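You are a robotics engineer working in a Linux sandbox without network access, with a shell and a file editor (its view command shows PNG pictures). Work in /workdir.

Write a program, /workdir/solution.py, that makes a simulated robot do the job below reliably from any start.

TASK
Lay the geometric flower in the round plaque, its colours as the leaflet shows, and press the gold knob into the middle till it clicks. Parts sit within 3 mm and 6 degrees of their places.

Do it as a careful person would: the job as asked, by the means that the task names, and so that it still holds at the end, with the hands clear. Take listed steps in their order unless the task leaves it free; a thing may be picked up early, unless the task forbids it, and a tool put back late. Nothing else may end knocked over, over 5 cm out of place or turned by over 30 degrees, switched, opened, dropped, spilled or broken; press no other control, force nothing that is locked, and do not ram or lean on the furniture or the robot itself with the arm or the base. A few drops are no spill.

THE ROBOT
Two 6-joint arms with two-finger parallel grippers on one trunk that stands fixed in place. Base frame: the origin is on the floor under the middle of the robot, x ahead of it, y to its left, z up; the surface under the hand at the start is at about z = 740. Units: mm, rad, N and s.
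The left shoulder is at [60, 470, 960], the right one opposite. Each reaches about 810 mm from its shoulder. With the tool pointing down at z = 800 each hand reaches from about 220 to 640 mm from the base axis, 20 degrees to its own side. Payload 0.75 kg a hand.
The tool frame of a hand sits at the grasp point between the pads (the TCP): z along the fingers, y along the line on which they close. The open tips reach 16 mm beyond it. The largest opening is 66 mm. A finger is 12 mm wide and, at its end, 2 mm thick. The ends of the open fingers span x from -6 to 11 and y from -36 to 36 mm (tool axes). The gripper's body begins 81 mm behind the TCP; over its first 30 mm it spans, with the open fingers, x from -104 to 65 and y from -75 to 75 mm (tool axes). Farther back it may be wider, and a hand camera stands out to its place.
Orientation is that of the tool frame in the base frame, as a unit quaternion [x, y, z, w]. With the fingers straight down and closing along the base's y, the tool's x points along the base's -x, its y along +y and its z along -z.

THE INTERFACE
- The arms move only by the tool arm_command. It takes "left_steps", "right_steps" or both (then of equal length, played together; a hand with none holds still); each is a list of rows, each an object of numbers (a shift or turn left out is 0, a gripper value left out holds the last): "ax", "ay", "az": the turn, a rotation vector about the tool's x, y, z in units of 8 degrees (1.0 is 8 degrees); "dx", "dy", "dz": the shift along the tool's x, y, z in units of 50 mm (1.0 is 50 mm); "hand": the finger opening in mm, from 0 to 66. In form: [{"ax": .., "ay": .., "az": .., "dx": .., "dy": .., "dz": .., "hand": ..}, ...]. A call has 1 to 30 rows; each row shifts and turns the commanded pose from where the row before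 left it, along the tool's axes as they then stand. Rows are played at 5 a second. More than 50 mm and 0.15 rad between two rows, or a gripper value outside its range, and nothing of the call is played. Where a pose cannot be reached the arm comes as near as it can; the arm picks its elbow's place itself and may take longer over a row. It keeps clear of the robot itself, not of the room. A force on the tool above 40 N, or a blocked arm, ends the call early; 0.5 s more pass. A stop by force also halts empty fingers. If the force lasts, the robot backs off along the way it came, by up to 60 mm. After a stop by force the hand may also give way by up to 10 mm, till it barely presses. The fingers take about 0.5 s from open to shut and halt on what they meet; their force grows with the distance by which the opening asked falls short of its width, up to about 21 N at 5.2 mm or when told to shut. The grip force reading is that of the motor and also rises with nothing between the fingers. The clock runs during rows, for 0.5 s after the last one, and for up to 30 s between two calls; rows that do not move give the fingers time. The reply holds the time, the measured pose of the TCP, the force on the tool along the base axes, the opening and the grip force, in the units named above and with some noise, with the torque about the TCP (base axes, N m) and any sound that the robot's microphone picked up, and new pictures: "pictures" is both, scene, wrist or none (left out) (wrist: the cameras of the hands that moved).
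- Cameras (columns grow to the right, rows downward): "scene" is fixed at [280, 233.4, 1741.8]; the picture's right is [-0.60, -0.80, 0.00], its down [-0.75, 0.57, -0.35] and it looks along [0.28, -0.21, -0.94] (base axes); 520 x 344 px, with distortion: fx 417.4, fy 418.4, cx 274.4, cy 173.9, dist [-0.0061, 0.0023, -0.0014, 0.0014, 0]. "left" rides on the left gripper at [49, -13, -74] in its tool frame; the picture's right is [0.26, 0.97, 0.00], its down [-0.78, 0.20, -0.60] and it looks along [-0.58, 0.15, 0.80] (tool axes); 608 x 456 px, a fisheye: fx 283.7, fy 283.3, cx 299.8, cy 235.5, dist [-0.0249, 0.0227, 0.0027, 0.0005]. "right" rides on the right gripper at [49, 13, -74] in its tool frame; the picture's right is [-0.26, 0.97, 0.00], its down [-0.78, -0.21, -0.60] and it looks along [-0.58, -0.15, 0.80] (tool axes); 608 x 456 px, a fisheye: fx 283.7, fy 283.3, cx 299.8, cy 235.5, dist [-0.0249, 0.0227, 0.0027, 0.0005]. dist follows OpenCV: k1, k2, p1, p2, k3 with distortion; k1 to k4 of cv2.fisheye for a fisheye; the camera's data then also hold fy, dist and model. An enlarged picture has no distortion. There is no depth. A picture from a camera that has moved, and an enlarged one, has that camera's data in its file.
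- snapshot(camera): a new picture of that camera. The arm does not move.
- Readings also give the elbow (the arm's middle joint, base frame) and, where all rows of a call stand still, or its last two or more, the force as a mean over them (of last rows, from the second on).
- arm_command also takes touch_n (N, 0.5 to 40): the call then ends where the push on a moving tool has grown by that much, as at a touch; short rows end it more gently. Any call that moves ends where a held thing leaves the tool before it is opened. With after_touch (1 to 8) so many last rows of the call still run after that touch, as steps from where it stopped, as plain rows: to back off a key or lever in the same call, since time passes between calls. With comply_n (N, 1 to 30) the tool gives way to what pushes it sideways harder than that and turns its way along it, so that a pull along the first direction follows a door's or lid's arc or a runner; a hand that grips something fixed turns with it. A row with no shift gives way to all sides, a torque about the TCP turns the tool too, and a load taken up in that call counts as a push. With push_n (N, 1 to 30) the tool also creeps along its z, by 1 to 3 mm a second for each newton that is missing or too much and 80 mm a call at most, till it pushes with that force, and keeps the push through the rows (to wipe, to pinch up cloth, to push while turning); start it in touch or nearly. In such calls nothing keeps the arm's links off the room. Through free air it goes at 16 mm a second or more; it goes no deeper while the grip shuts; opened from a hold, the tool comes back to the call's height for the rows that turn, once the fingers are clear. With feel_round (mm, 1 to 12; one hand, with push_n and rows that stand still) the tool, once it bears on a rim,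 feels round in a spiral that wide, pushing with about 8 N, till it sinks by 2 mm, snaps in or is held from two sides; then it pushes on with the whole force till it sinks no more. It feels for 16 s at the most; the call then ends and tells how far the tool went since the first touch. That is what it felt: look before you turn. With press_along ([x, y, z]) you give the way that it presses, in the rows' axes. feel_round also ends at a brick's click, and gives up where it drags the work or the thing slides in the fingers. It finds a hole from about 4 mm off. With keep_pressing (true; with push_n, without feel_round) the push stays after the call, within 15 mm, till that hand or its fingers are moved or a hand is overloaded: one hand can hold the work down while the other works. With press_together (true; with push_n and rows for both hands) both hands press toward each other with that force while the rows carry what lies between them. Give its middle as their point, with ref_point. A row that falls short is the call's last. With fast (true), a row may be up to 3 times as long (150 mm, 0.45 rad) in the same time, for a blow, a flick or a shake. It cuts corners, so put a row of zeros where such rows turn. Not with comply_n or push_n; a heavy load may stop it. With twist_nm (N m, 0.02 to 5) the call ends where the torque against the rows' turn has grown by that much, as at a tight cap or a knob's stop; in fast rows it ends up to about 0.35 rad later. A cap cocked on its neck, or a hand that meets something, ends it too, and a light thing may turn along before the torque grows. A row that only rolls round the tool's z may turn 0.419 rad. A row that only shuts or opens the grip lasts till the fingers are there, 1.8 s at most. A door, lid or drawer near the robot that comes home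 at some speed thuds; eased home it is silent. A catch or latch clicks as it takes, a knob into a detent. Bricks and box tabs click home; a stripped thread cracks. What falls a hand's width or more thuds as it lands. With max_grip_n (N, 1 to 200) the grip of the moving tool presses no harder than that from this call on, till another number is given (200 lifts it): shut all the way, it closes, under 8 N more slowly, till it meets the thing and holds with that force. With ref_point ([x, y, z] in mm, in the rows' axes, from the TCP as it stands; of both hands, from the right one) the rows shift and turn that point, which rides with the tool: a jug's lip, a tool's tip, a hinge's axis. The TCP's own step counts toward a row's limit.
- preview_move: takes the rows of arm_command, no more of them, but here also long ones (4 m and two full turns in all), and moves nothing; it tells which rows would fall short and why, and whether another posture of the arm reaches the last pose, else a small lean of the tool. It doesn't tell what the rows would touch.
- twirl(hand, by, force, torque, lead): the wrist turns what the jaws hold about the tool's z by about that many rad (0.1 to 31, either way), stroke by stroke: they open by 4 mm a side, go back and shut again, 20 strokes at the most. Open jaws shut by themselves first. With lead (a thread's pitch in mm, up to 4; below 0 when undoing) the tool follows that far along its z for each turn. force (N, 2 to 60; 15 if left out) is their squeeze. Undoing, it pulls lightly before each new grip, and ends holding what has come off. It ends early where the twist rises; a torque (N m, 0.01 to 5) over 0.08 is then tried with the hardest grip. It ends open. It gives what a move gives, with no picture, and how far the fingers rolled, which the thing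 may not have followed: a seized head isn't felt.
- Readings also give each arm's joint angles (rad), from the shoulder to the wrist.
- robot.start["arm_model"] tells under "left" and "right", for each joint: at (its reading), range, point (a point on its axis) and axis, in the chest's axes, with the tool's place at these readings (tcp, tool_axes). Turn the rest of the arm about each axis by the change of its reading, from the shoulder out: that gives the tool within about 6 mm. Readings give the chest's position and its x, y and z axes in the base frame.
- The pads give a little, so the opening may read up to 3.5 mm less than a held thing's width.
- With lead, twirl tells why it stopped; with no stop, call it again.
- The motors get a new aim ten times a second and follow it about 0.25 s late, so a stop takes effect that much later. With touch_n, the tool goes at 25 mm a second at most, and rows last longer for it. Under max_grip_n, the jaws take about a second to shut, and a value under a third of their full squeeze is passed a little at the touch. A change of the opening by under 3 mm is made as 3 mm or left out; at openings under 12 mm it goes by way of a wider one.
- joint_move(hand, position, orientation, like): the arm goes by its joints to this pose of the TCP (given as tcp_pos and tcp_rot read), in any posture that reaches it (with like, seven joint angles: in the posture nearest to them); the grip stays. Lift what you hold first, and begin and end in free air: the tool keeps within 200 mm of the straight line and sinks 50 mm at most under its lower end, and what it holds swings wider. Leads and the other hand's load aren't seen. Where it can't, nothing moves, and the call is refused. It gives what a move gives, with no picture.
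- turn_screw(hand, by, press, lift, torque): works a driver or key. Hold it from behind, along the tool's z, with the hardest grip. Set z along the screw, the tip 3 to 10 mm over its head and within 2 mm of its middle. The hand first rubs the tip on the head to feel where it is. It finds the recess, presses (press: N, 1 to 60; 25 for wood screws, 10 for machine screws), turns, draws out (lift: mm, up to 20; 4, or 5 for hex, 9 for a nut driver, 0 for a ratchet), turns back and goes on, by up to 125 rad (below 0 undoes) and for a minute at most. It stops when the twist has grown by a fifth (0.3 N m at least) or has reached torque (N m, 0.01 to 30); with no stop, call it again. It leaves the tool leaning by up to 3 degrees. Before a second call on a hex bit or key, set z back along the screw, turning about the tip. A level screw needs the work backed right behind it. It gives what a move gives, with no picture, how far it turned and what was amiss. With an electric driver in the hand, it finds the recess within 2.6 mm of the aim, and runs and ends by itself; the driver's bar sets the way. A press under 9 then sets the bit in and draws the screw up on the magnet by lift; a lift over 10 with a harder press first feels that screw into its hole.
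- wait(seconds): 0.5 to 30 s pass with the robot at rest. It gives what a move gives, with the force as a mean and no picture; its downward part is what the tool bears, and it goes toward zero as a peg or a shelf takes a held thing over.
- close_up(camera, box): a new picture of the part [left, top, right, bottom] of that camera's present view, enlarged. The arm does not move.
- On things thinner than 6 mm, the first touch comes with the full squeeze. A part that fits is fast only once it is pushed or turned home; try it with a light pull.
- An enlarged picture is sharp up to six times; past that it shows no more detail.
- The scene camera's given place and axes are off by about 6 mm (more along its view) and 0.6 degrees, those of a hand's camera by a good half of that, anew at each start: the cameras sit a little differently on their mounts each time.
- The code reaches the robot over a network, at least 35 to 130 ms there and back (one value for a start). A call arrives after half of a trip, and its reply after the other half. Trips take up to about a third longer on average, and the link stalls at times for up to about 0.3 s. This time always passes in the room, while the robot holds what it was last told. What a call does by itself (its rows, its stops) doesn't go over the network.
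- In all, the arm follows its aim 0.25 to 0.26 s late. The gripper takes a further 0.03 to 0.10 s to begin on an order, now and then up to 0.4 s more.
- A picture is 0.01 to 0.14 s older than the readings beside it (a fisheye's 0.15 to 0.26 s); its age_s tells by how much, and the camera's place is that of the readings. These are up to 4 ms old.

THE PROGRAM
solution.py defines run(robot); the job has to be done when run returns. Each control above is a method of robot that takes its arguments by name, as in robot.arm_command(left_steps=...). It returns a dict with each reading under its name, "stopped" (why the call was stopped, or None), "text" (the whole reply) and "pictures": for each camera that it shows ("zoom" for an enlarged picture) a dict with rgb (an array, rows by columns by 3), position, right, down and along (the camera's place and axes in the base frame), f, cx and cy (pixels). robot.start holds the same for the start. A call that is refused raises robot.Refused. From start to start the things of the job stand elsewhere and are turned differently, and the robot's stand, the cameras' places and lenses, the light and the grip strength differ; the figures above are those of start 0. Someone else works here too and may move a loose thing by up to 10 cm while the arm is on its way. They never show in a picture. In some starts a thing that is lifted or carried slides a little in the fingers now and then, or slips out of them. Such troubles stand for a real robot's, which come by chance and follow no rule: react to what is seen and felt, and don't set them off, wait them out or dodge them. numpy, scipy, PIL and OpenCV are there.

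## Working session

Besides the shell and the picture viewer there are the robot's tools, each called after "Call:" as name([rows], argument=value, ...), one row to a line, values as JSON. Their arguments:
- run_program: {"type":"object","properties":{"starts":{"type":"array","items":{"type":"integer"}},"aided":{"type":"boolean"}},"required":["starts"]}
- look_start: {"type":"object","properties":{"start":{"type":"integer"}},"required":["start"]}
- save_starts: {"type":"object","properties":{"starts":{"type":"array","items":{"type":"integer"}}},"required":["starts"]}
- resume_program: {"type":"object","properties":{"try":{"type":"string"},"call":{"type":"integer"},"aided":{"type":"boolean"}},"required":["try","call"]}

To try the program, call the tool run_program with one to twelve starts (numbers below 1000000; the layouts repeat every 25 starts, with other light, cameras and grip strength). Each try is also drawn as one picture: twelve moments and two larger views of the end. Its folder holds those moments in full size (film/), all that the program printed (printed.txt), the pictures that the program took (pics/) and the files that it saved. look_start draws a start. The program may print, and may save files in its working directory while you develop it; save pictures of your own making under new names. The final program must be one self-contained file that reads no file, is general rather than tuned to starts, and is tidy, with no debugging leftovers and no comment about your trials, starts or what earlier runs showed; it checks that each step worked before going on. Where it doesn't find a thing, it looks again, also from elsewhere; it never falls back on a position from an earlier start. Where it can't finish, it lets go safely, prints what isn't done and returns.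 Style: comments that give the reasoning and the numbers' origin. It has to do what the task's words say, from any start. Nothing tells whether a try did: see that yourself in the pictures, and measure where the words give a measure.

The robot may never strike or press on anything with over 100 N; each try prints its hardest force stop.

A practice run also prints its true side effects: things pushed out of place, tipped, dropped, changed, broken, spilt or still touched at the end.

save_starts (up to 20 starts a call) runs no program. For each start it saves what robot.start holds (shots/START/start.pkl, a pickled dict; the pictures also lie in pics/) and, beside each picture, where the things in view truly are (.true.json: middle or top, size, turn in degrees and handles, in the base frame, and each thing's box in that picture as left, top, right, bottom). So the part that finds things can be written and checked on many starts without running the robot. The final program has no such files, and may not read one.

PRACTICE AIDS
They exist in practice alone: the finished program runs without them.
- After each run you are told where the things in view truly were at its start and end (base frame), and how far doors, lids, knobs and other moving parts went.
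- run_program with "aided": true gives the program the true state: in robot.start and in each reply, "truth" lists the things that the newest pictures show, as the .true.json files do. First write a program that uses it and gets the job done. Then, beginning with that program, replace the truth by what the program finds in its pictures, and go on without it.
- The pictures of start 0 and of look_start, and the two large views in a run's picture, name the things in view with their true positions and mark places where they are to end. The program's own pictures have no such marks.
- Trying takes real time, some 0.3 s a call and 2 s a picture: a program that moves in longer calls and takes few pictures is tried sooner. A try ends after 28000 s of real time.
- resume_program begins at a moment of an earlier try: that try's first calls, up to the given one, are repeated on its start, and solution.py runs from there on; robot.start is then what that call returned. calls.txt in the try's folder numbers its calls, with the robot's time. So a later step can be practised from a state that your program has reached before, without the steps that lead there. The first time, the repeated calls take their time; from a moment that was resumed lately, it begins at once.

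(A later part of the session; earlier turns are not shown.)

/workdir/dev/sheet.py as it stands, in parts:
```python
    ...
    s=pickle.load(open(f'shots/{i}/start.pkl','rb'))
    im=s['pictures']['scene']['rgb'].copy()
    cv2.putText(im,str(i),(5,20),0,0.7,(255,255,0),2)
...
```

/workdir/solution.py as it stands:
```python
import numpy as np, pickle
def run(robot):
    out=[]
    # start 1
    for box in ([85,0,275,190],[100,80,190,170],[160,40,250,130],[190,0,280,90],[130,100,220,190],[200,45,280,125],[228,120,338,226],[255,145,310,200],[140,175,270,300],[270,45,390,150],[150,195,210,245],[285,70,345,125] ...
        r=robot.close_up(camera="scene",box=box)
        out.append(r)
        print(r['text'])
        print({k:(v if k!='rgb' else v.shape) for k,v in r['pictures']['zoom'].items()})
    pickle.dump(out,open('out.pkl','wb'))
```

View /workdir/dev/z.png

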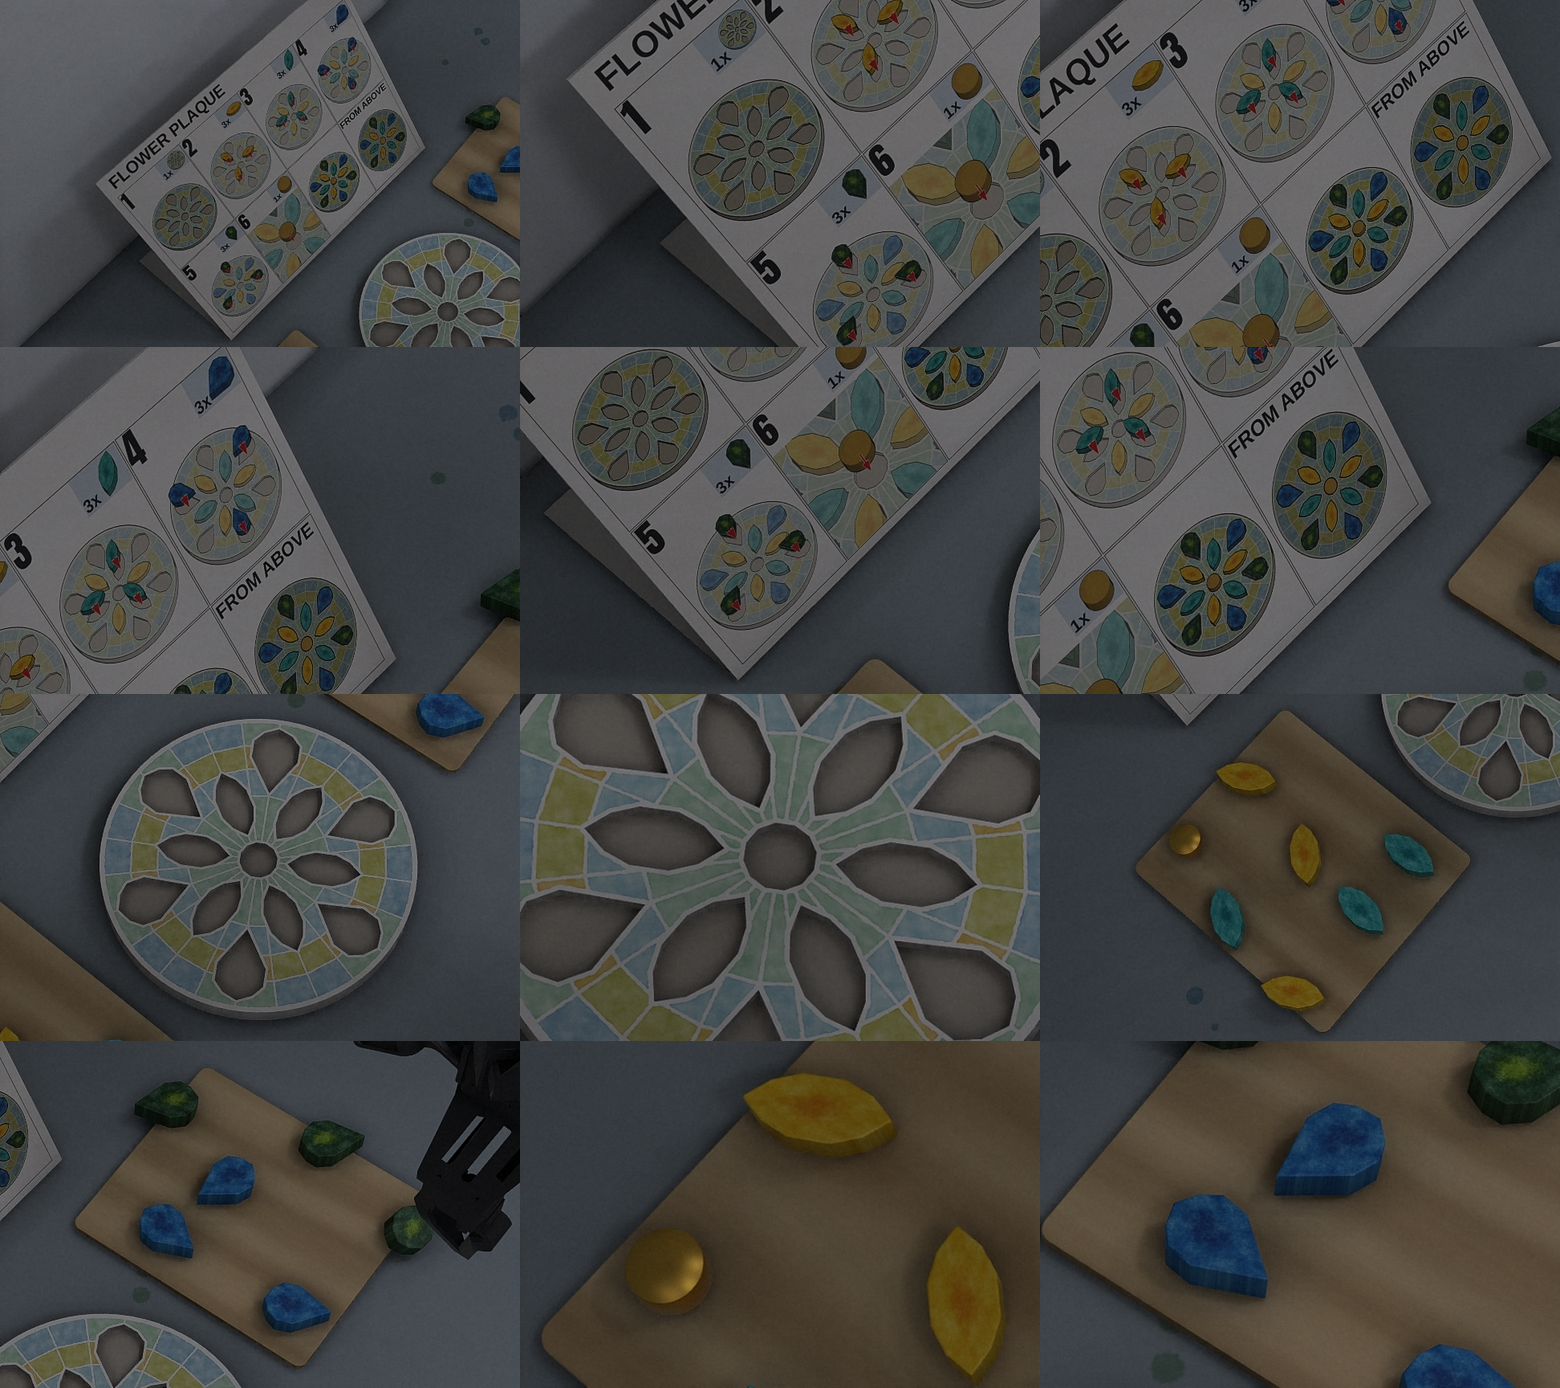

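View /workdir/runs/003_start1/film.png

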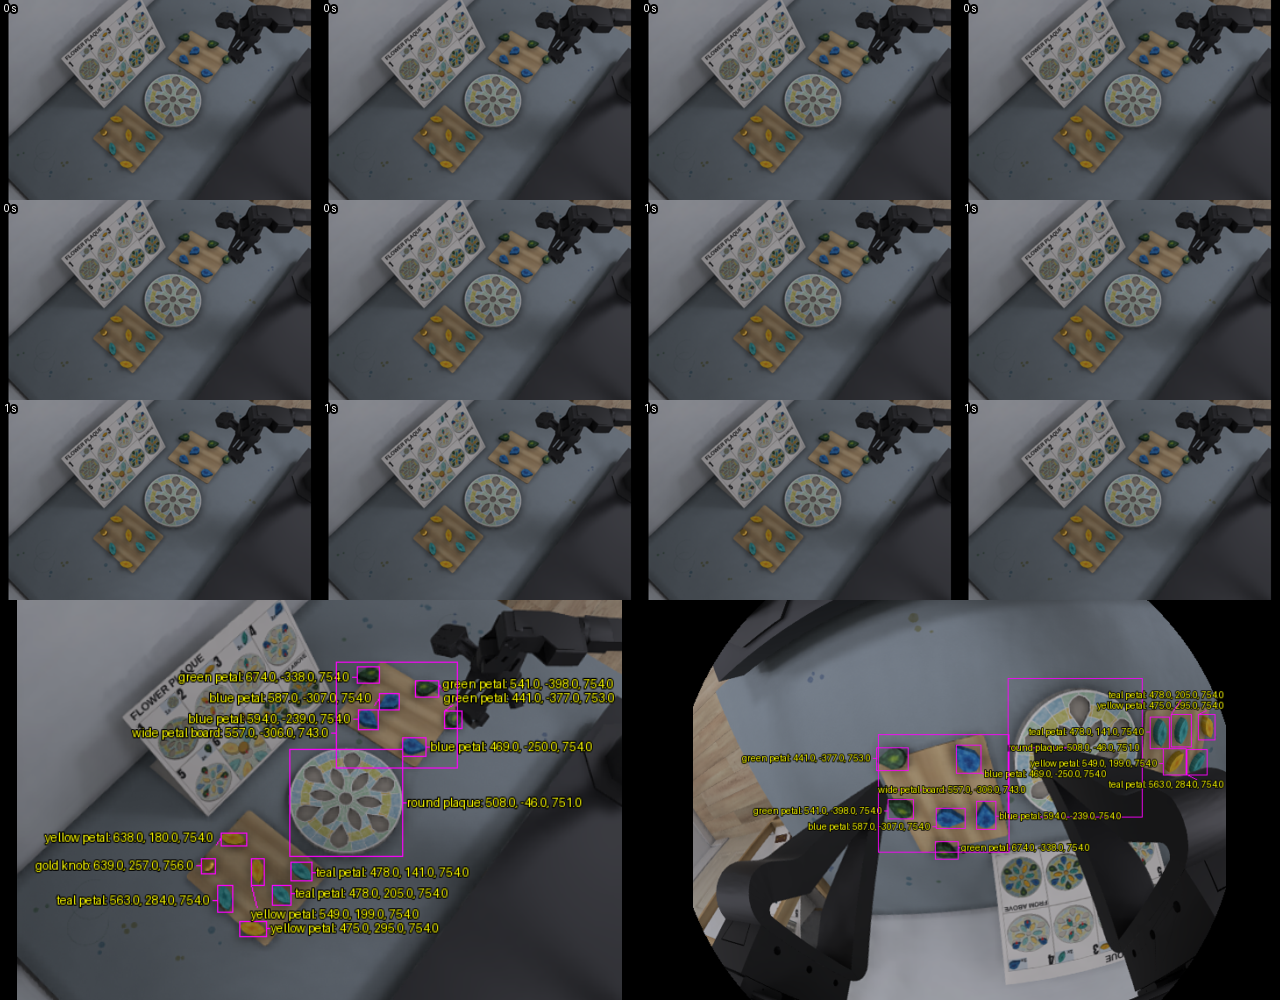

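```bash
cd /workdir; cat > dev/cam.py <<'E'
import numpy as np, cv2
class Cam:
    def __init__(s,p):
        s.pos=np.array(p['position'],float)
        R=np.array([p['right'],p['down'],p['along']],float).T
        u,_,vt=np.linalg.svd(R); s.R=u@vt
        s.f=p['f']; s.fy=p.get('fy',p['f']); s.cx=p['cx']; s.cy=p['cy']
        s.model=p.get('model'); s.dist=np.array(p.get('dist',[0]*5),float)
        s.rgb=p.get('rgb')
    def pix(s,X):
        X=np.asarray(X,float); x,y,z=X[...,0],X[...,1],X[...,2]
        d=s.dist
        if s.model=='fisheye':
            r=np.hypot(x,y)+1e-12; t=np.arctan2(r,z); t2=t*t
            k=t*(1+t2*(d[0]+t2*(d[1]+t2*(d[2]+t2*d[3]))))/r
            a,b=x*k,y*k
        else:
            a,b=x/z,y/z
            if s.model:
                r2=a*a+b*b; k=1+r2*(d[0]+r2*(d[1]+r2*d[4]))
                a,b=a*k+2*d[2]*a*b+d[3]*(r2+2*a*a), b*k+d[2]*(r2+2*b*b)+2*d[3]*a*b
        return np.stack([s.f*a+s.cx,s.fy*b+s.cy],-1)
    def project(s,P): return s.pix((np.asarray(P,float)-s.pos)@s.R)
    def ray_c(s,uv):
        uv=np.asarray(uv,float); a=(uv[...,0]-s.cx)/s.f; b=(uv[...,1]-s.cy)/s.fy; d=s.dist
        if s.model=='fisheye':
            td=np.hypot(a,b)+1e-12; t=td.copy()
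            for _ in range(12):
                t2=t*t; t=td/(1+t2*(d[0]+t2*(d[1]+t2*(d[2]+t2*d[3]))))
            v=np.stack([a/td*np.sin(t),b/td*np.sin(t),np.cos(t)],-1)
        else:
            x,y=a,b
            if s.model:
                for _ in range(6):
                    r2=x*x+y*y; k=1+r2*(d[0]+r2*(d[1]+r2*d[4]))
                    x,y=(a-2*d[2]*x*y-d[3]*(r2+2*x*x))/k,(b-d[2]*(r2+2*y*y)-2*d[3]*x*y)/k
            v=np.stack([x,y,np.ones_like(x)],-1); v/=np.linalg.norm(v,axis=-1,keepdims=True)
        return v
    def ray(s,uv): return s.ray_c(uv)@s.R.T
    def on_plane(s,uv,z):
        v=s.ray(uv); return s.pos+v*((z-s.pos[2])/v[...,2])[...,None]
    def top(s,z,x0,x1,y0,y1,res):
        xs=np.arange(x1,x0,-res); ys=np.arange(y1,y0,-res)
        X,Y=np.meshgrid(xs,ys,indexing='ij')
        uv=s.project(np.stack([X,Y,np.full_like(X,z,dtype=float)],-1)).astype(np.float32)
        return cv2.remap(s.rgb,uv[...,0],uv[...,1],cv2.INTER_LINEAR)
E
cat > dev/rect.py <<'E'
import pickle,numpy as np,cv2,json
from PIL import Image
from cam import *
ims=[]
for i in [2,6,8,9,10,17]:
    s=pickle.load(open(f'../shots/{i}/start.pkl','rb'))
    c=Cam(s['pictures']['scene'])
    im=np.clip(c.top(740,0,1100,-750,750,2.0)*1.6,0,255).astype(np.uint8)
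    for x in range(0,1100,100):
        cv2.line(im,(0,(1100-x)//2),(750,(1100-x)//2),(255,255,0),1); cv2.putText(im,str(x),(0,(1100-x)//2),0,0.4,(255,255,0),1)
    cv2.putText(im,str(i),(50,20),0,0.7,(255,255,0),2)
    ims.append(im)
Image.fromarray(np.vstack([np.hstack(ims[r*2:r*2+2]) for r in range(3)])).save('r.png')
E
cd dev; python3 rect.py
```

```text
(no output)
```

View /workdir/dev/r.png

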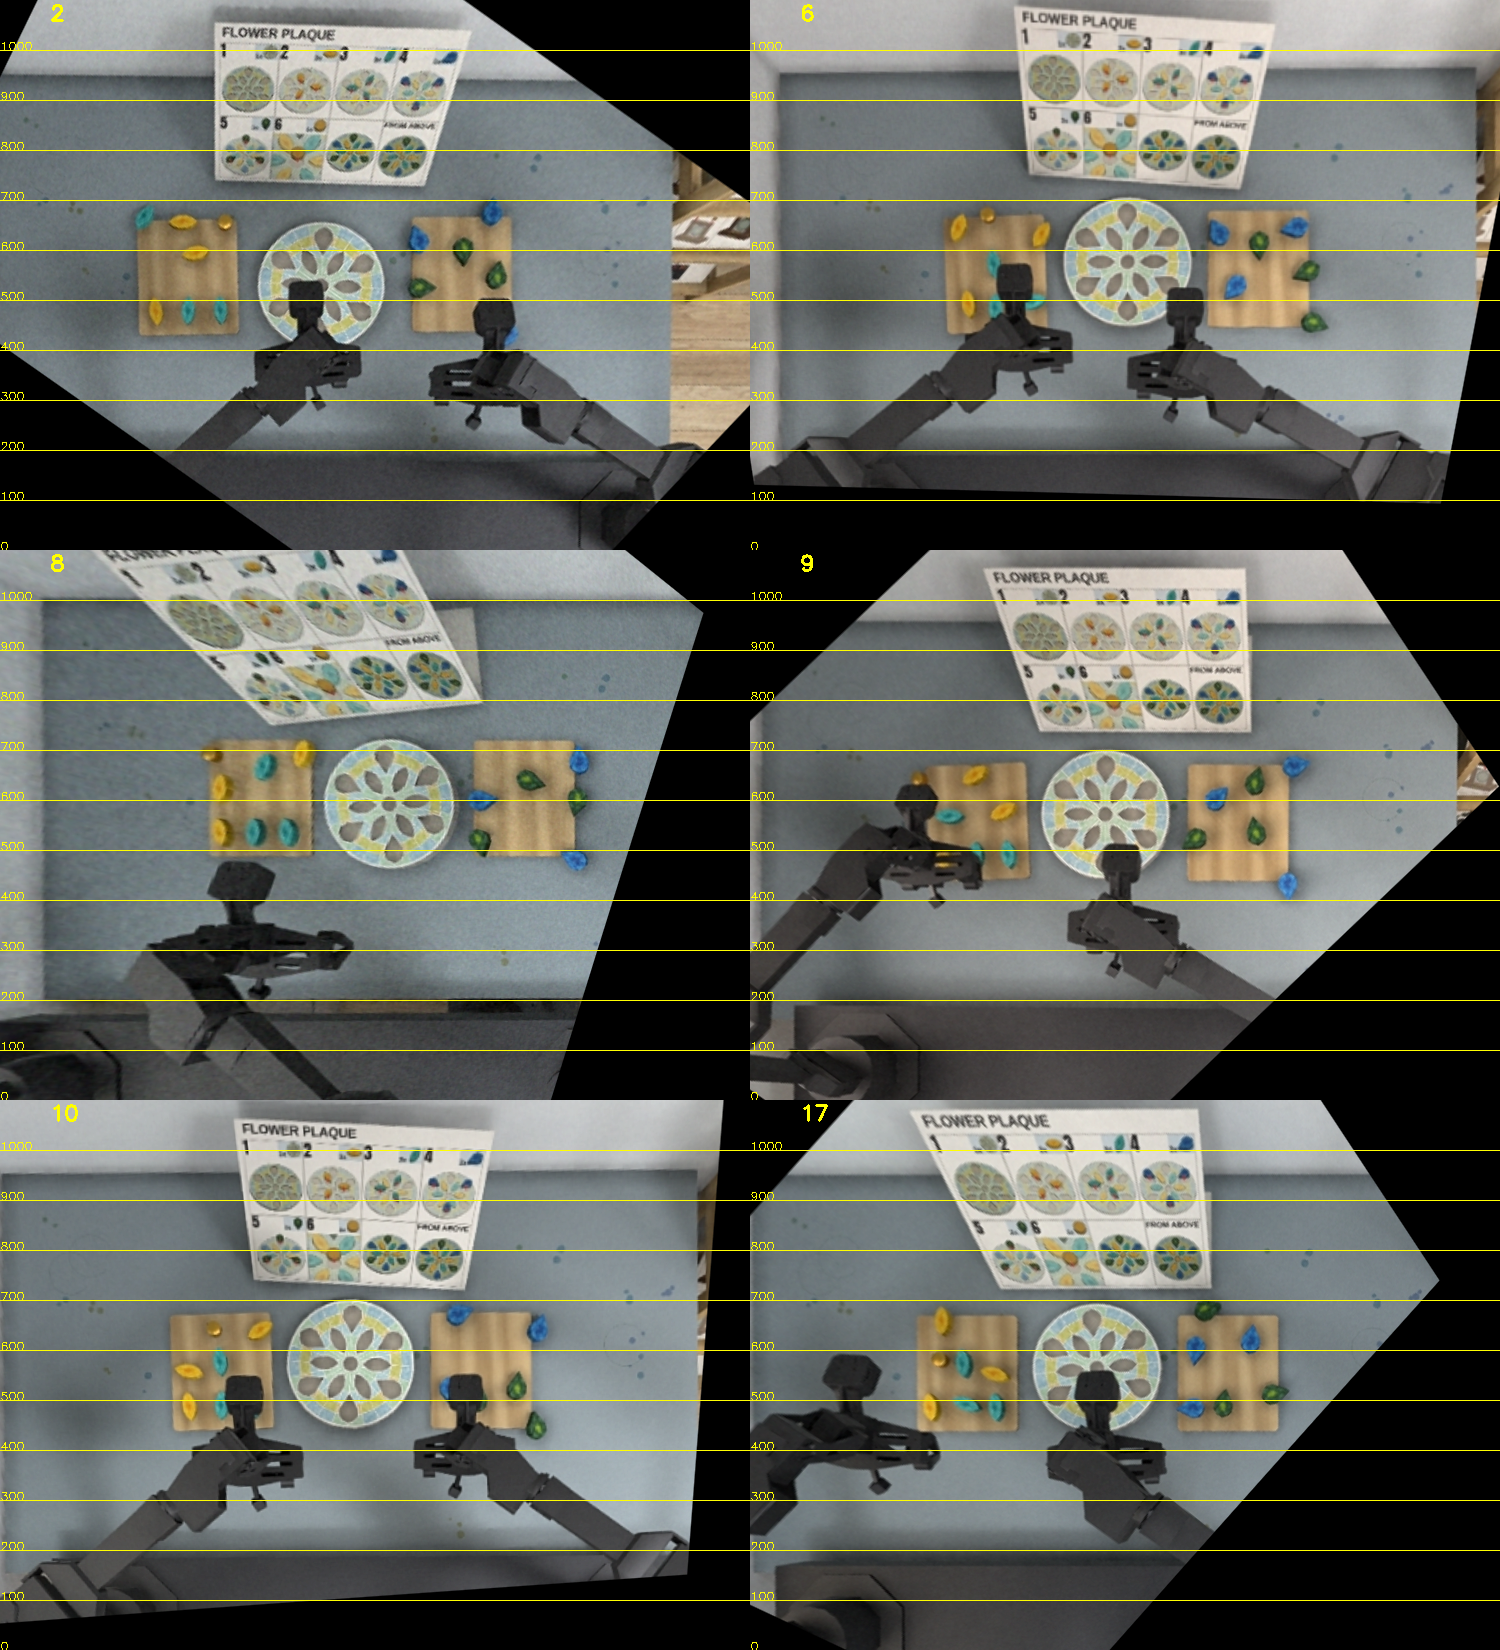

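```bash
cd /workdir; cat > dev/mot.py <<'E'
import pickle, math
from scipy.spatial.transform import Rotation as Rot
DOWN=np.diag([-1.,1.,-1.])
def rv(v): return Rot.from_rotvec(v).as_matrix()
def Rz(a): return rv([0,0,a])
def tool(yaw,lean=0.0,lean_dir=0.0):
    return rv(lean*np.array([math.sin(lean_dir),-math.cos(lean_dir),0]))@Rz(yaw)@DOWN
LOG=[]
class Arm:
    def __init__(s,robot,side):
        s.robot=robot; s.side=side; s.read(robot.start); s.cp=s.p.copy(); s.cR=s.R.copy()
    def read(s,r):
        s.r=r; s.p=np.array(r[s.side+'_tcp_pos']); s.R=Rot.from_quat(r[s.side+'_tcp_rot']).as_matrix()
        s.F=np.array(r[s.side+'_contact_force']); s.w=r[s.side+'_width']; s.q=np.array(r[s.side+'_joint angles'])
    def rows(s,p,R,step=30,astep=0.12,hand=None,hold=0):
        p=np.array(p,float); w=Rot.from_matrix(s.cR.T@R).as_rotvec()
        n=max(1,math.ceil(np.linalg.norm(p-s.cp)/step),math.ceil(np.linalg.norm(w)/astep))
        rows=[]; Rk=s.cR
        for k in range(n):
            d=Rk.T@(p-s.cp)/n/50; a=np.degrees(w/n)/8
            row=dict(dx=d[0],dy=d[1],dz=d[2],ax=a[0],ay=a[1],az=a[2]); 
            if hand is not None: row['hand']=hand
            rows.append({k:float(v) for k,v in row.items()}); Rk=Rk@rv(w/n)
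        return rows+[{'dx':0.0}]*hold
    def go(s,p,R=None,step=30,astep=0.12,hand=None,hold=0,tag='',**kw):
        R=s.cR if R is None else R
        rows=s.rows(p,R,step,astep,hand,hold)
        while rows:
            k2=dict(kw)
            if len(rows)>30: k2.pop('pictures',None)
            r=s.robot.arm_command(**{s.side+'_steps':rows[:30]},**k2); rows=rows[30:]
        s.read(r); s.cp=np.array(p,float); s.cR=R
        e=np.degrees(Rot.from_matrix(s.R@R.T).as_rotvec())
        print(tag,s.side,'t',r['time_s'],'cmd',np.round(s.cp,1),'err',np.round(s.p-s.cp,1),'rot',np.round(e,2),'F',s.F,'w',s.w,r[s.side+'_grip_force'],r['stopped'], [k for k in r if not k.startswith(('left_','right_','chest')) and k not in ('time_s','text','stopped','pictures','truth')])
        LOG.append((tag,s.side,s.cp.copy(),R,r))
        return r
def zoom(robot,cam,box,tag=''):
    r=robot.close_up(camera=cam,box=box); LOG.append((tag,cam,None,None,r)); return r
def dump(): pickle.dump(LOG,open('log.pkl','wb'))
def truth(r,name): return [t for t in (r['truth']['things'] if isinstance(r['truth'],dict) else r['truth']) if t['name']==name]
E
cat > dev/e1.py <<'E'
def run(robot):
    L=Arm(robot,'left'); R=Arm(robot,'right')
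    print(robot.start['truth'])
    try:
        for i in range(3): R.go(R.cp,tag='still')
        r=R.go([400,-200,900],tool(0),pictures='wrist',tag='a'); print(r['text'])
        for i in range(2): R.go(R.cp,tag='still',hold=4)
        for d in ([1,0,0],[1,0,0],[1,0,0],[1,0,0],[-1,0,0],[-1,0,0],[-1,0,0],[-1,0,0],[0,2,0],[0,2,0],[0,2,0],[0,-2,0],[0,-2,0],[0,-2,0],[0,0,2],[0,0,2],[0,0,2],[0,0,-2],[0,0,-2],[0,0,-2]):
            R.go(R.cp+d,tag='nudge')
        a=math.atan2(424,448)
        r=R.go([480,-80,900],tool(a),pictures='both',tag='b'); print(r['text'])
        r=R.go([480,-80,850],tool(a),pictures='wrist',tag='c')
        zoom(robot,'right',[150,120,450,345],'c')
        r=R.go([470,-80,800],tool(a),pictures='wrist',tag='d')
        zoom(robot,'right',[200,160,400,310],'d')
        r=R.go([470,-80,800],tool(a),hand=0,pictures='wrist',tag='e',hold=3)
        zoom(robot,'right',[200,160,400,310],'e')
        r=R.go([470,-80,800],tool(a),hand=30,pictures='wrist',tag='f',hold=3)
        r=R.go([500,-100,930],tool(0,0.5,0.3),pictures='wrist',tag='g',hand=66)
        zoom(robot,'right',[200,160,450,400],'g')
    finally: dump()
E
cat dev/cam.py dev/mot.py dev/e1.py > solution.py
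```

```text
(no output)
```

Call:
run_program(starts=[1], aided=true)

```text
start 1: the program ran to its end; ended at 34 s after 36 calls; force stops 0; side effects: none; picture: runs/004_start1/film.png
truly, at the start (base frame, mm): round plaque middle [508.0, -46.0, 751.0], turned -89.0 degrees; yellow petal middle [475.0, 295.0, 754.0], turned -152.0 degrees; teal petal middle [478.0, 205.0, 754.0], turned -5.0 degrees; yellow petal middle [638.0, 180.0, 754.0], turned -151.0 degrees; teal petal middle [478.0, 141.0, 754.0], turned 3.0 degrees; yellow petal middle [549.0, 199.0, 754.0], turned -42.0 degrees; teal petal middle [563.0, 284.0, 754.0], turned 147.0 degrees; blue petal middle [469.0, -250.0, 754.0], turned 26.0 degrees; green petal middle [441.0, -377.0, 753.0], turned 85.0 degrees; blue petal middle [594.0, -239.0, 754.0], turned -5.0 degrees; green petal middle [541.0, -398.0, 754.0], turned 44.0 degrees; blue petal middle [587.0, -307.0, 754.0], turned -108.0 degrees; green petal middle [674.0, -338.0, 754.0], turned -133.0 degrees; gold knob middle [639.0, 257.0, 756.0], turned -69.0 degrees; wide petal board middle [557.0, -306.0, 743.0], turned -87.0 degrees
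truly, at the end (base frame, mm): round plaque middle [508.0, -46.0, 751.0], turned -89.0 degrees; yellow petal middle [475.0, 295.0, 754.0], turned -152.0 degrees; teal petal middle [478.0, 205.0, 754.0], turned -5.0 degrees; yellow petal middle [638.0, 180.0, 754.0], turned -151.0 degrees; teal petal middle [478.0, 141.0, 754.0], turned 3.0 degrees; yellow petal middle [549.0, 199.0, 754.0], turned -42.0 degrees; teal petal middle [563.0, 284.0, 754.0], turned 147.0 degrees; blue petal middle [469.0, -250.0, 754.0], turned 26.0 degrees; green petal middle [441.0, -377.0, 753.0], turned 85.0 degrees; blue petal middle [594.0, -239.0, 754.0], turned -5.0 degrees; green petal middle [541.0, -398.0, 754.0], turned 44.0 degrees; blue petal middle [587.0, -307.0, 754.0], turned -108.0 degrees; green petal middle [674.0, -338.0, 754.0], turned -133.0 degrees; gold knob middle [639.0, 257.0, 756.0], turned -69.0 degrees; wide petal board middle [557.0, -306.0, 743.0], turned -87.0 degrees; flower leaflet middle [813.0, -36.0, 873.0], turned -91.0 degrees
 a turn about the tool's z of"]
nudge right t 21.7 cmd [ 400. -200.  906.] err [-1.2  0.5 -6.7] rot [-0.46  0.46  0.23] F [ 1.1  0.4 -2.1] w 66.0 0.1 None ["right joints allow a turn about the tool's z of"]
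nudge right t 22.5 cmd [ 400. -200.  904.] err [-1.1  0.5 -4.5] rot [-0.46  0.46  0.23] F [0.8 1.4 0.2] w 66.0 0.1 None ["right joints allow a turn about the tool's z of"]
nudge right t 23.3 cmd [ 400. -200.  902.] err [-0.7  0.8 -2.5] rot [-0.46  0.46  0.23] F [ 1.8  1.7 -0.4] w 66.0 0.1 None ["right joints allow a turn about the tool's z of"]
nudge right t 24.1 cmd [ 400. -200.  900.] err [-0.4  1.2 -0.5] rot [-0.23  0.23  0.23] F [1.5 1.3 0.9] w 66.0 0.0 None ["right joints allow a turn about the tool's z of"]
b right t 26.1 cmd [480. -80. 900.] err [ 0.  -0.4 -2.4] rot [-0.19  0.17 -0.35] F [-6.3 -5.7 -1.3] w 66.0 0.1 None ["right joints allow a turn about the tool's z of"]
time_s: 26.1
left_tcp_pos: [265.3, 638.5, 1047.0]
left_tcp_rot: [0.0, 1.0, -0.006, -0.007]
left_contact_force: [0.0, 0.7, -0.3]
left_wrist_torque: [0.01, -0.04, 0.01]
left_width: 66.0
left_grip_force: 0.1
left_joint angles: [-0.688, -0.295, 0.0, 1.923, 0.0, 1.531, -0.688]
left_elbow: [37.0, 451.0, 1264.1]
right_tcp_pos: [480.0, -80.4, 897.6]
right_tcp_rot: [-0.367, 0.93, -0.001, -0.002]
right_contact_force: [-6.3, -5.7, -1.3]
right_wrist_torque: [0.04, -0.1, -0.02]
right_width: 66.0
right_grip_force: 0.1
right_joint angles: [0.747, 0.913, 0.0, 0.656, 0.0, 1.578, -0.005]
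right_elbow: [261.0, -284.0, 1096.0]
right joints allow a turn about the tool's z of: [2.967, -2.967]
chest position: [-0.2, 0.2, 960.2]
chest axes: [[1.0, 0.0, 0.0], [0.0, 1.0, 0.0], [0.0, 0.0, 1.0]]
c right t 27.2 cmd [480. -80. 850.] err [2.3 1.2 5. ] rot [ 0.19 -0.17 -0.35] F [0.9 1.1 2. ] w 66.0 0.1 None ["right joints allow a turn about the tool's z of"]
d right t 28.3 cmd [470. -80. 800.] err [2.8 0.7 5.3] rot [ 0.19 -0.17 -0.1 ] F [1.2 1.7 1.5] w 66.0 0.1 None ["right joints allow a turn about the tool's z of"]
e right t 30.2 cmd [470. -80. 800.] err [ 1.4 -0.6  0.1] rot [-0.19  0.17 -0.1 ] F [-2.3 -0.8  0.5] w 0.0 25.1 None ["right joints allow a turn about the tool's z of"]
f right t 32.0 cmd [470. -80. 800.] err [2.1 0.  0.1] rot [ 0.   0.  -0.1] F [ 1.3  2.7 -0.3] w 29.9 0.0 None ["right joints allow a turn about the tool's z of"]
g right t 34.3 cmd [ 500. -100.  930.] err [  1.8  -0.6 -12.4] rot [-0.81  0.76 -0.14] F [ 5.   4.  -0.5] w 66.0 0.1 None ["right joints allow a turn about the tool's z of"]
```

```bash
cd /workdir; cut -c1-170 runs/004_start1/printed.txt | sed 's/\["right joints.*//' | grep -E "still|nudge|^a " ; ls runs/004_start1/pics | grep png; cat > dev/mont.py <<'E'
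import sys,numpy as np
from PIL import Image
def mont(files,out,cols=3,gain=1.0,size=None):
    ims=[Image.open(f).convert('RGB') if isinstance(f,str) else Image.fromarray(f) for f in files]
    if size: ims=[i.resize((size,int(i.height*size/i.width)),Image.LANCZOS) for i in ims]
    w=max(i.width for i in ims);h=max(i.height for i in ims)
    M=Image.new('RGB',(w*min(cols,len(ims)),h*((len(ims)+cols-1)//cols)))
    for k,i in enumerate(ims): M.paste(i,(k%cols*w,k//cols*h))
    Image.fromarray(np.clip(np.array(M)*gain,0,255).astype(np.uint8)).save(out)
if __name__=='__main__': mont(sys.argv[3:],'/workdir/dev/m.png',int(sys.argv[1]),float(sys.argv[2]))
E
python3 dev/mont.py 3 1.3 $(ls runs/004_start1/pics/*.png | grep -v 000_ | grep -v left)
```

```text
still right t 0.8 cmd [ 353.7 -222.3 1065.2] err [-0.1 -0.1 -0.1] rot [0. 0. 0.] F [1.1 0.7 0.7] w 66.0 0.0 None 
still right t 1.6 cmd [ 353.7 -222.3 1065.2] err [-0.1 -0.1 -0.1] rot [0. 0. 0.] F [ 1.  -0.1 -0.3] w 66.0 0.1 None 
still right t 2.4 cmd [ 353.7 -222.3 1065.2] err [-0.1 -0.2 -0.1] rot [0. 0. 0.] F [0.1 0.5 0.7] w 66.0 0.1 None 
a right t 4.2 cmd [ 400. -200.  900.] err [1.7 2.5 5.7] rot [ 0.11 -0.23  0.23] F [0.7 0.2 1.8] w 66.0 0.0 None 
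still right t 5.8 cmd [ 400. -200.  900.] err [1.7 2.6 4.8] rot [ 0.11 -0.11  0.23] F [1.4 0.5 1.8] w 66.0 0.1 None 
still right t 7.5 cmd [ 400. -200.  900.] err [1.5 2.4 4.4] rot [ 0.   -0.11  0.23] F [-0.2  0.9  0.9] w 66.0 0.0 None 
nudge right t 8.5 cmd [ 401. -200.  900.] err [0.8 2.5 4.1] rot [ 0.11 -0.23  0.23] F [-0.2  1.   1.4] w 66.0 0.0 None 
nudge right t 9.3 cmd [ 402. -200.  900.] err [0.2 2.  3.2] rot [ 0.23 -0.34  0.23] F [ 1.6 -0.5  1.2] w 66.0 0.0 None 
nudge right t 10.2 cmd [ 403. -200.  900.] err [-0.8  1.9  3.1] rot [ 0.23 -0.34  0.23] F [-0.3 -0.3  0.6] w 66.0 0.0 None 
nudge right t 10.9 cmd [ 404. -200.  900.] err [-1.1  1.1  2.8] rot [ 0.11 -0.23  0.23] F [-0.8 -0.6  0.5] w 66.0 0.0 None 
nudge right t 11.8 cmd [ 403. -200.  900.] err [-0.1  1.1  2.7] rot [ 0.11 -0.23  0.23] F [-1.1 -2.   0.4] w 66.0 0.1 None 
nudge right t 12.6 cmd [ 402. -200.  900.] err [0.9 1.1 2.6] rot [ 0.11 -0.23  0.23] F [0.5 0.4 0.8] w 66.0 0.0 None 
nudge right t 13.4 cmd [ 401. -200.  900.] err [1.5 0.7 2. ] rot [ 0.11 -0.11  0.23] F [1.3 1.1 1. ] w 66.0 0.0 None 
nudge right t 14.2 cmd [ 400. -200.  900.] err [1.7 0.3 1. ] rot [0.   0.   0.23] F [2.6 1.5 0.4] w 66.0 0.0 None 
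nudge right t 15.0 cmd [ 400. -198.  900.] err [ 0.8 -1.3  0.6] rot [0.   0.   0.23] F [1.4 1.2 0.6] w 66.0 0.1 None 
nudge right t 16.0 cmd [ 400. -196.  900.] err [-0.5 -1.8  0.4] rot [0.   0.   0.23] F [-2.8 -1.5  0.9] w 66.0 0.0 None 
nudge right t 16.8 cmd [ 400. -194.  900.] err [-0.7 -2.5 -0.2] rot [-0.11  0.    0.23] F [-3.6 -3.4 -0.2] w 66.0 0.0 None 
nudge right t 17.6 cmd [ 400. -196.  900.] err [-0.5  0.   0.1] rot [0.   0.   0.23] F [-1.2 -1.6  0. ] w 66.0 0.1 None 
nudge right t 18.4 cmd [ 400. -198.  900.] err [0.  1.3 0.1] rot [0.   0.   0.23] F [-0.6  0.  -0.9] w 66.0 0.1 None 
nudge right t 19.2 cmd [ 400. -200.  900.] err [-0.4  2.3 -0.9] rot [-0.11  0.11  0.23] F [ 2.7  2.3 -0.1] w 66.0 0.0 None 
nudge right t 20.0 cmd [ 400. -200.  902.] err [ 0.   1.5 -2.8] rot [-0.11  0.11  0.23] F [ 1.2  1.3 -0.3] w 66.0 0.1 None 
nudge right t 20.9 cmd [ 400. -200.  904.] err [-0.5  1.  -4.6] rot [-0.23  0.34  0.34] F [ 0.8  1.4 -1.4] w 66.0 0.1 None 
nudge right t 21.7 cmd [ 400. -200.  906.] err [-1.2  0.5 -6.7] rot [-0.46  0.46  0.23] F [ 1.1  0.4 -2.1] w 66.0 0.1 None 
nudge right t 22.5 cmd [ 400. -200.  904.] err [-1.1  0.5 -4.5] rot [-0.46  0.46  0.23] F [0.8 1.4 0.2] w 66.0 0.1 None 
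nudge right t 23.3 cmd [ 400. -200.  902.] err [-0.7  0.8 -2.5] rot [-0.46  0.46  0.23] F [ 1.8  1.7 -0.4] w 66.0 0.1 None 
nudge right t 24.1 cmd [ 400. -200.  900.] err [-0.4  1.2 -0.5] rot [-0.23  0.23  0.23] F [1.5 1.3 0.9] w 66.0 0.0 None 
000_left.png
000_right.png
000_scene.png
004_right.png
031_right.png
031_scene.png
032_right.png
033_zoom.png
034_right.png
035_zoom.png
036_right.png
037_zoom.png
038_right.png
040_right.png
041_zoom.png
```

View /workdir/dev/m.png

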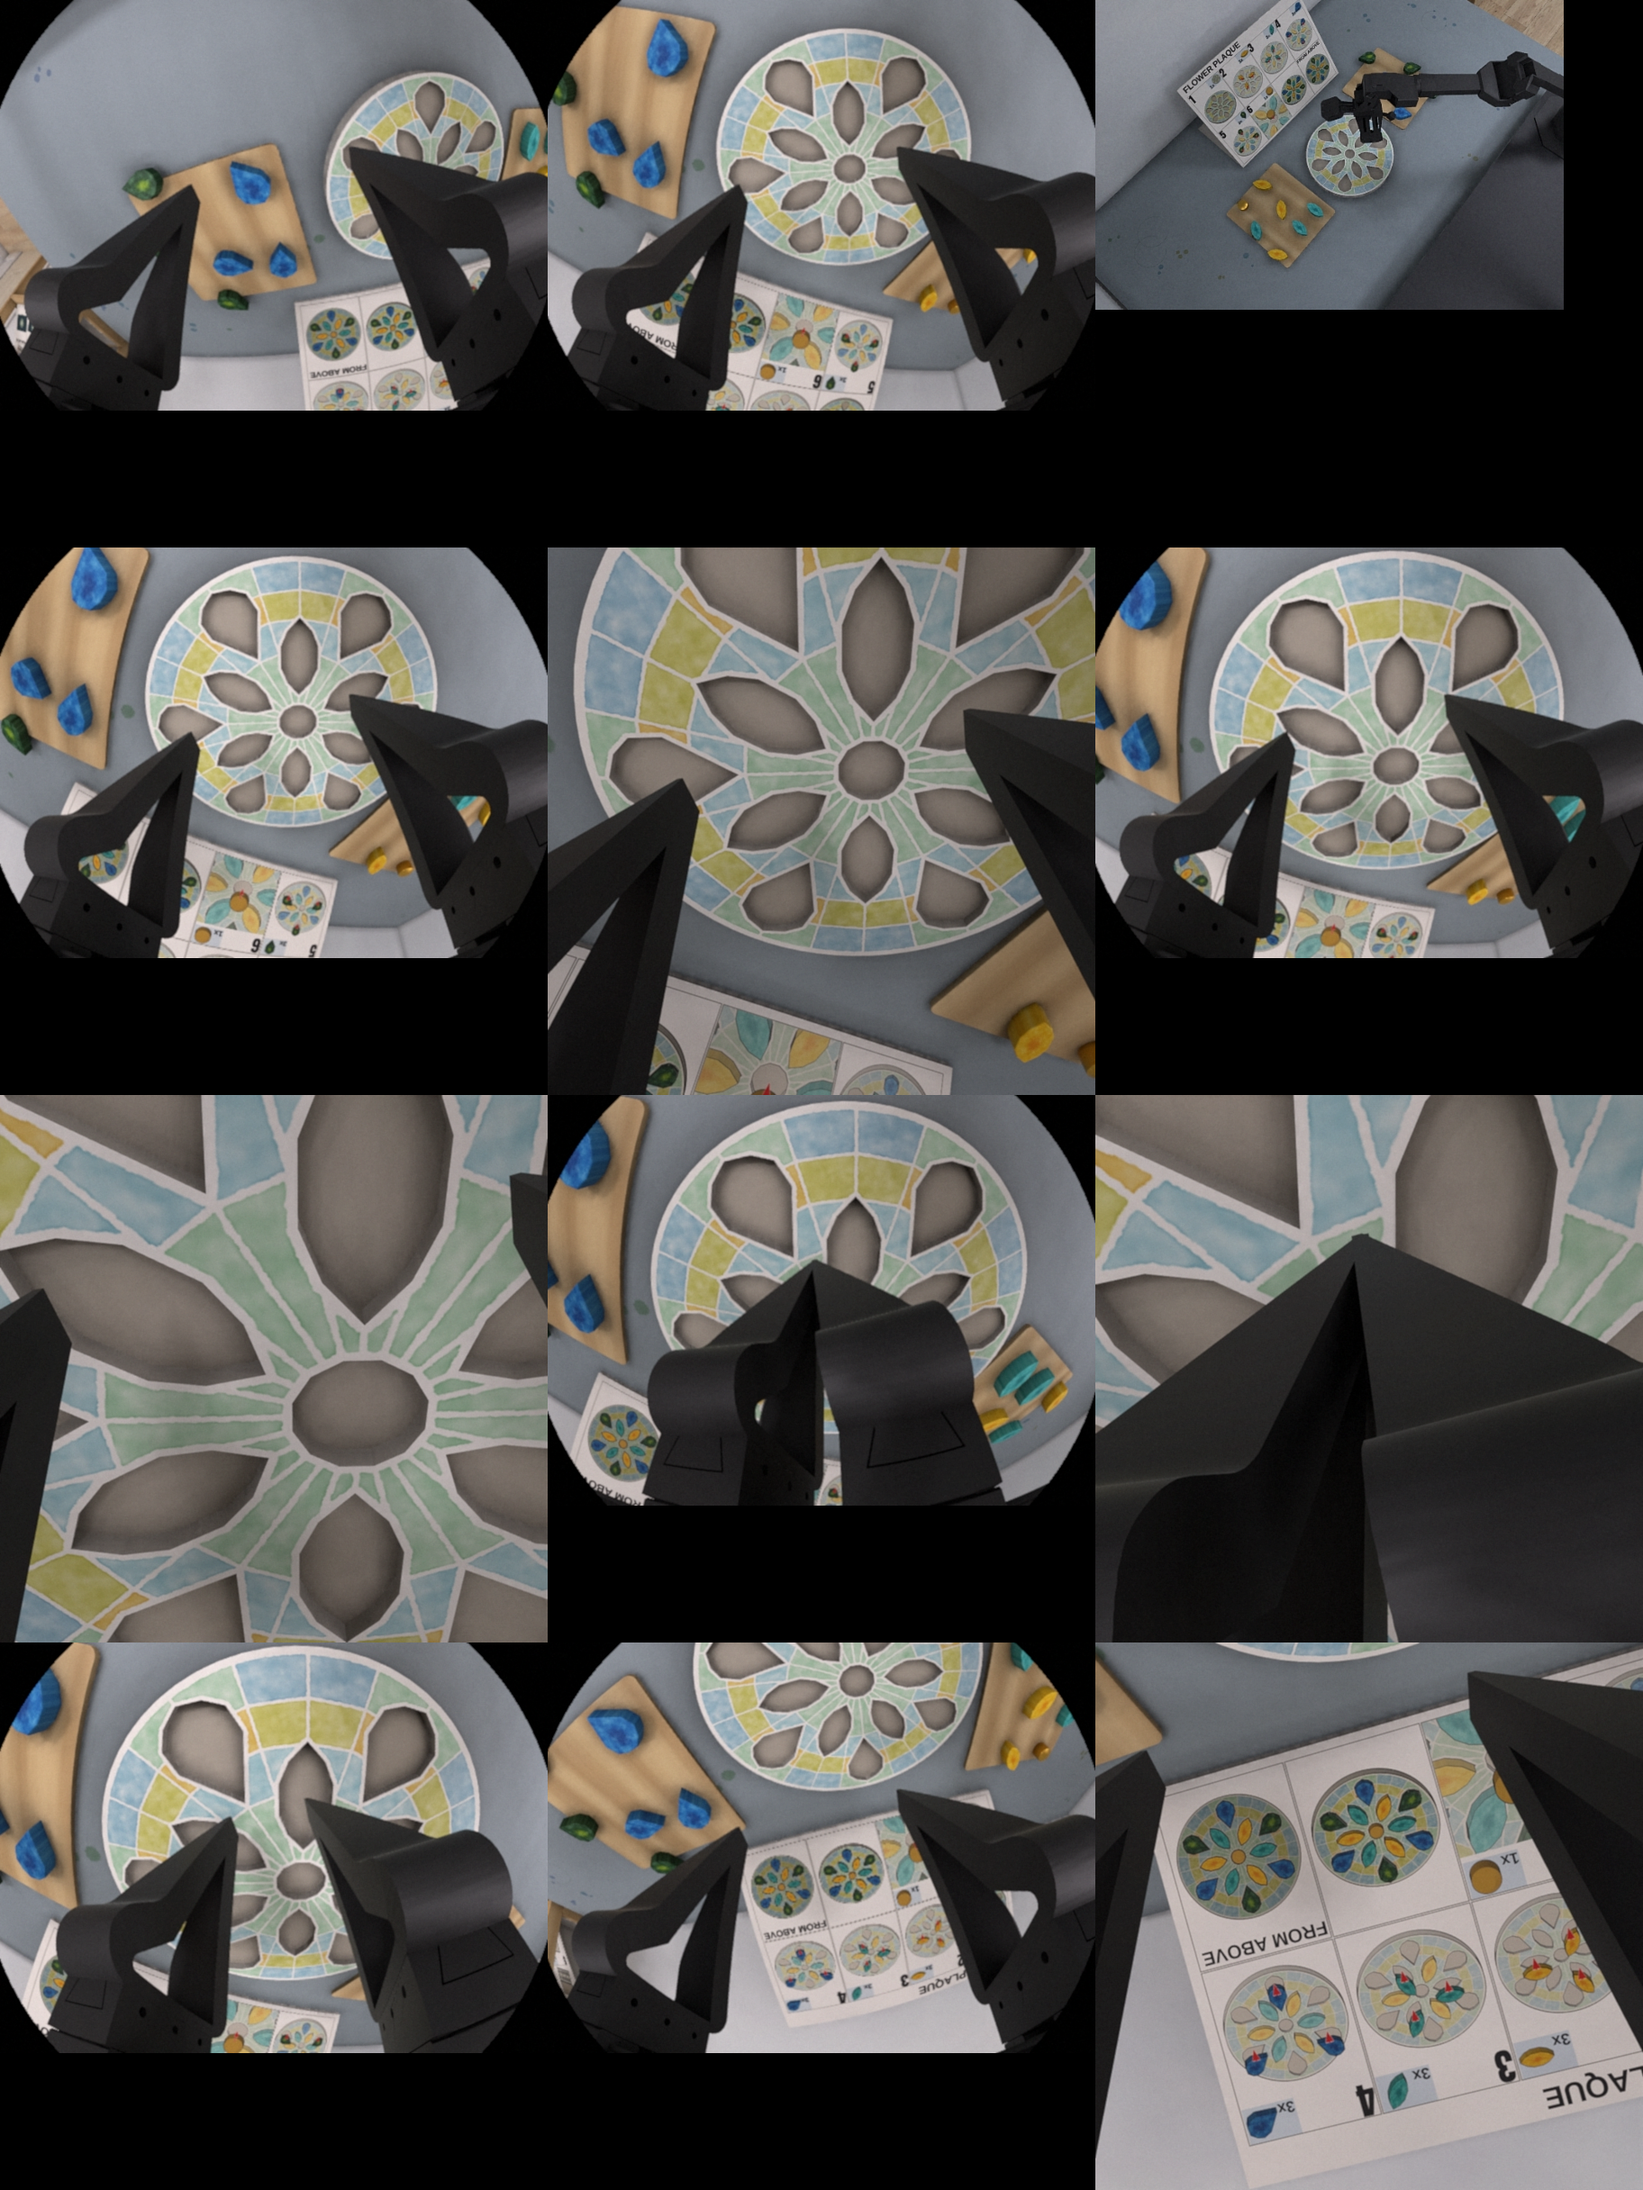

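```bash
cd /workdir/dev; cat > pl1.py <<'E'
import pickle,numpy as np,cv2,json
from PIL import Image
from cam import *
o=pickle.load(open('../runs/003_start1/out.pkl','rb'))
c=Cam(o[6]['pictures']['zoom'])
im=c.top(762,508-140,508+140,-46-140,-46+140,0.25)
L=pickle.load(open('../runs/004_start1/log.pkl','rb'))
r=[l for l in L if l[0]=='c' and l[2] is None][0][4]
p=r['pictures']['zoom']; print({k:v for k,v in p.items() if k!='rgb'},p['rgb'].shape, r['text'])
r=[l for l in L if l[0]=='c' and l[2] is not None][0][4]
print({k:v for k,v in r['pictures']['right'].items() if k!='rgb'})
c=Cam(p)
im2=c.top(762,508-140,508+140,-46-140,-46+140,0.25)
Image.fromarray(np.clip(np.hstack([im*1.6,im2*1.3]),0,255).astype(np.uint8)).save('m.png')
E
python3 pl1.py
```

```text
{'position': array([ 437.2, -103.6,  928.4]), 'right': array([-0.4748,  0.8801,  0.0028]), 'down': array([0.7037, 0.3777, 0.6018]), 'along': array([ 0.5285,  0.2878, -0.7987]), 'f': 482.6, 'cx': 303.2, 'cy': 310.6, 'age_s': 0.235} (608, 608, 3) 1.70 times; it has an f, cx and cy of its own
{'position': array([ 437.2, -103.4,  929. ]), 'right': array([-0.4749,  0.8801,  0.0028]), 'down': array([0.7038, 0.3779, 0.6015]), 'along': array([ 0.5283,  0.2877, -0.7989]), 'f': 283.7, 'cx': 299.8, 'cy': 235.5, 'fy': 283.3, 'dist': array([-0.0249,  0.0227,  0.0027,  0.0005]), 'model': 'fisheye', 'age_s': 0.225}
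```

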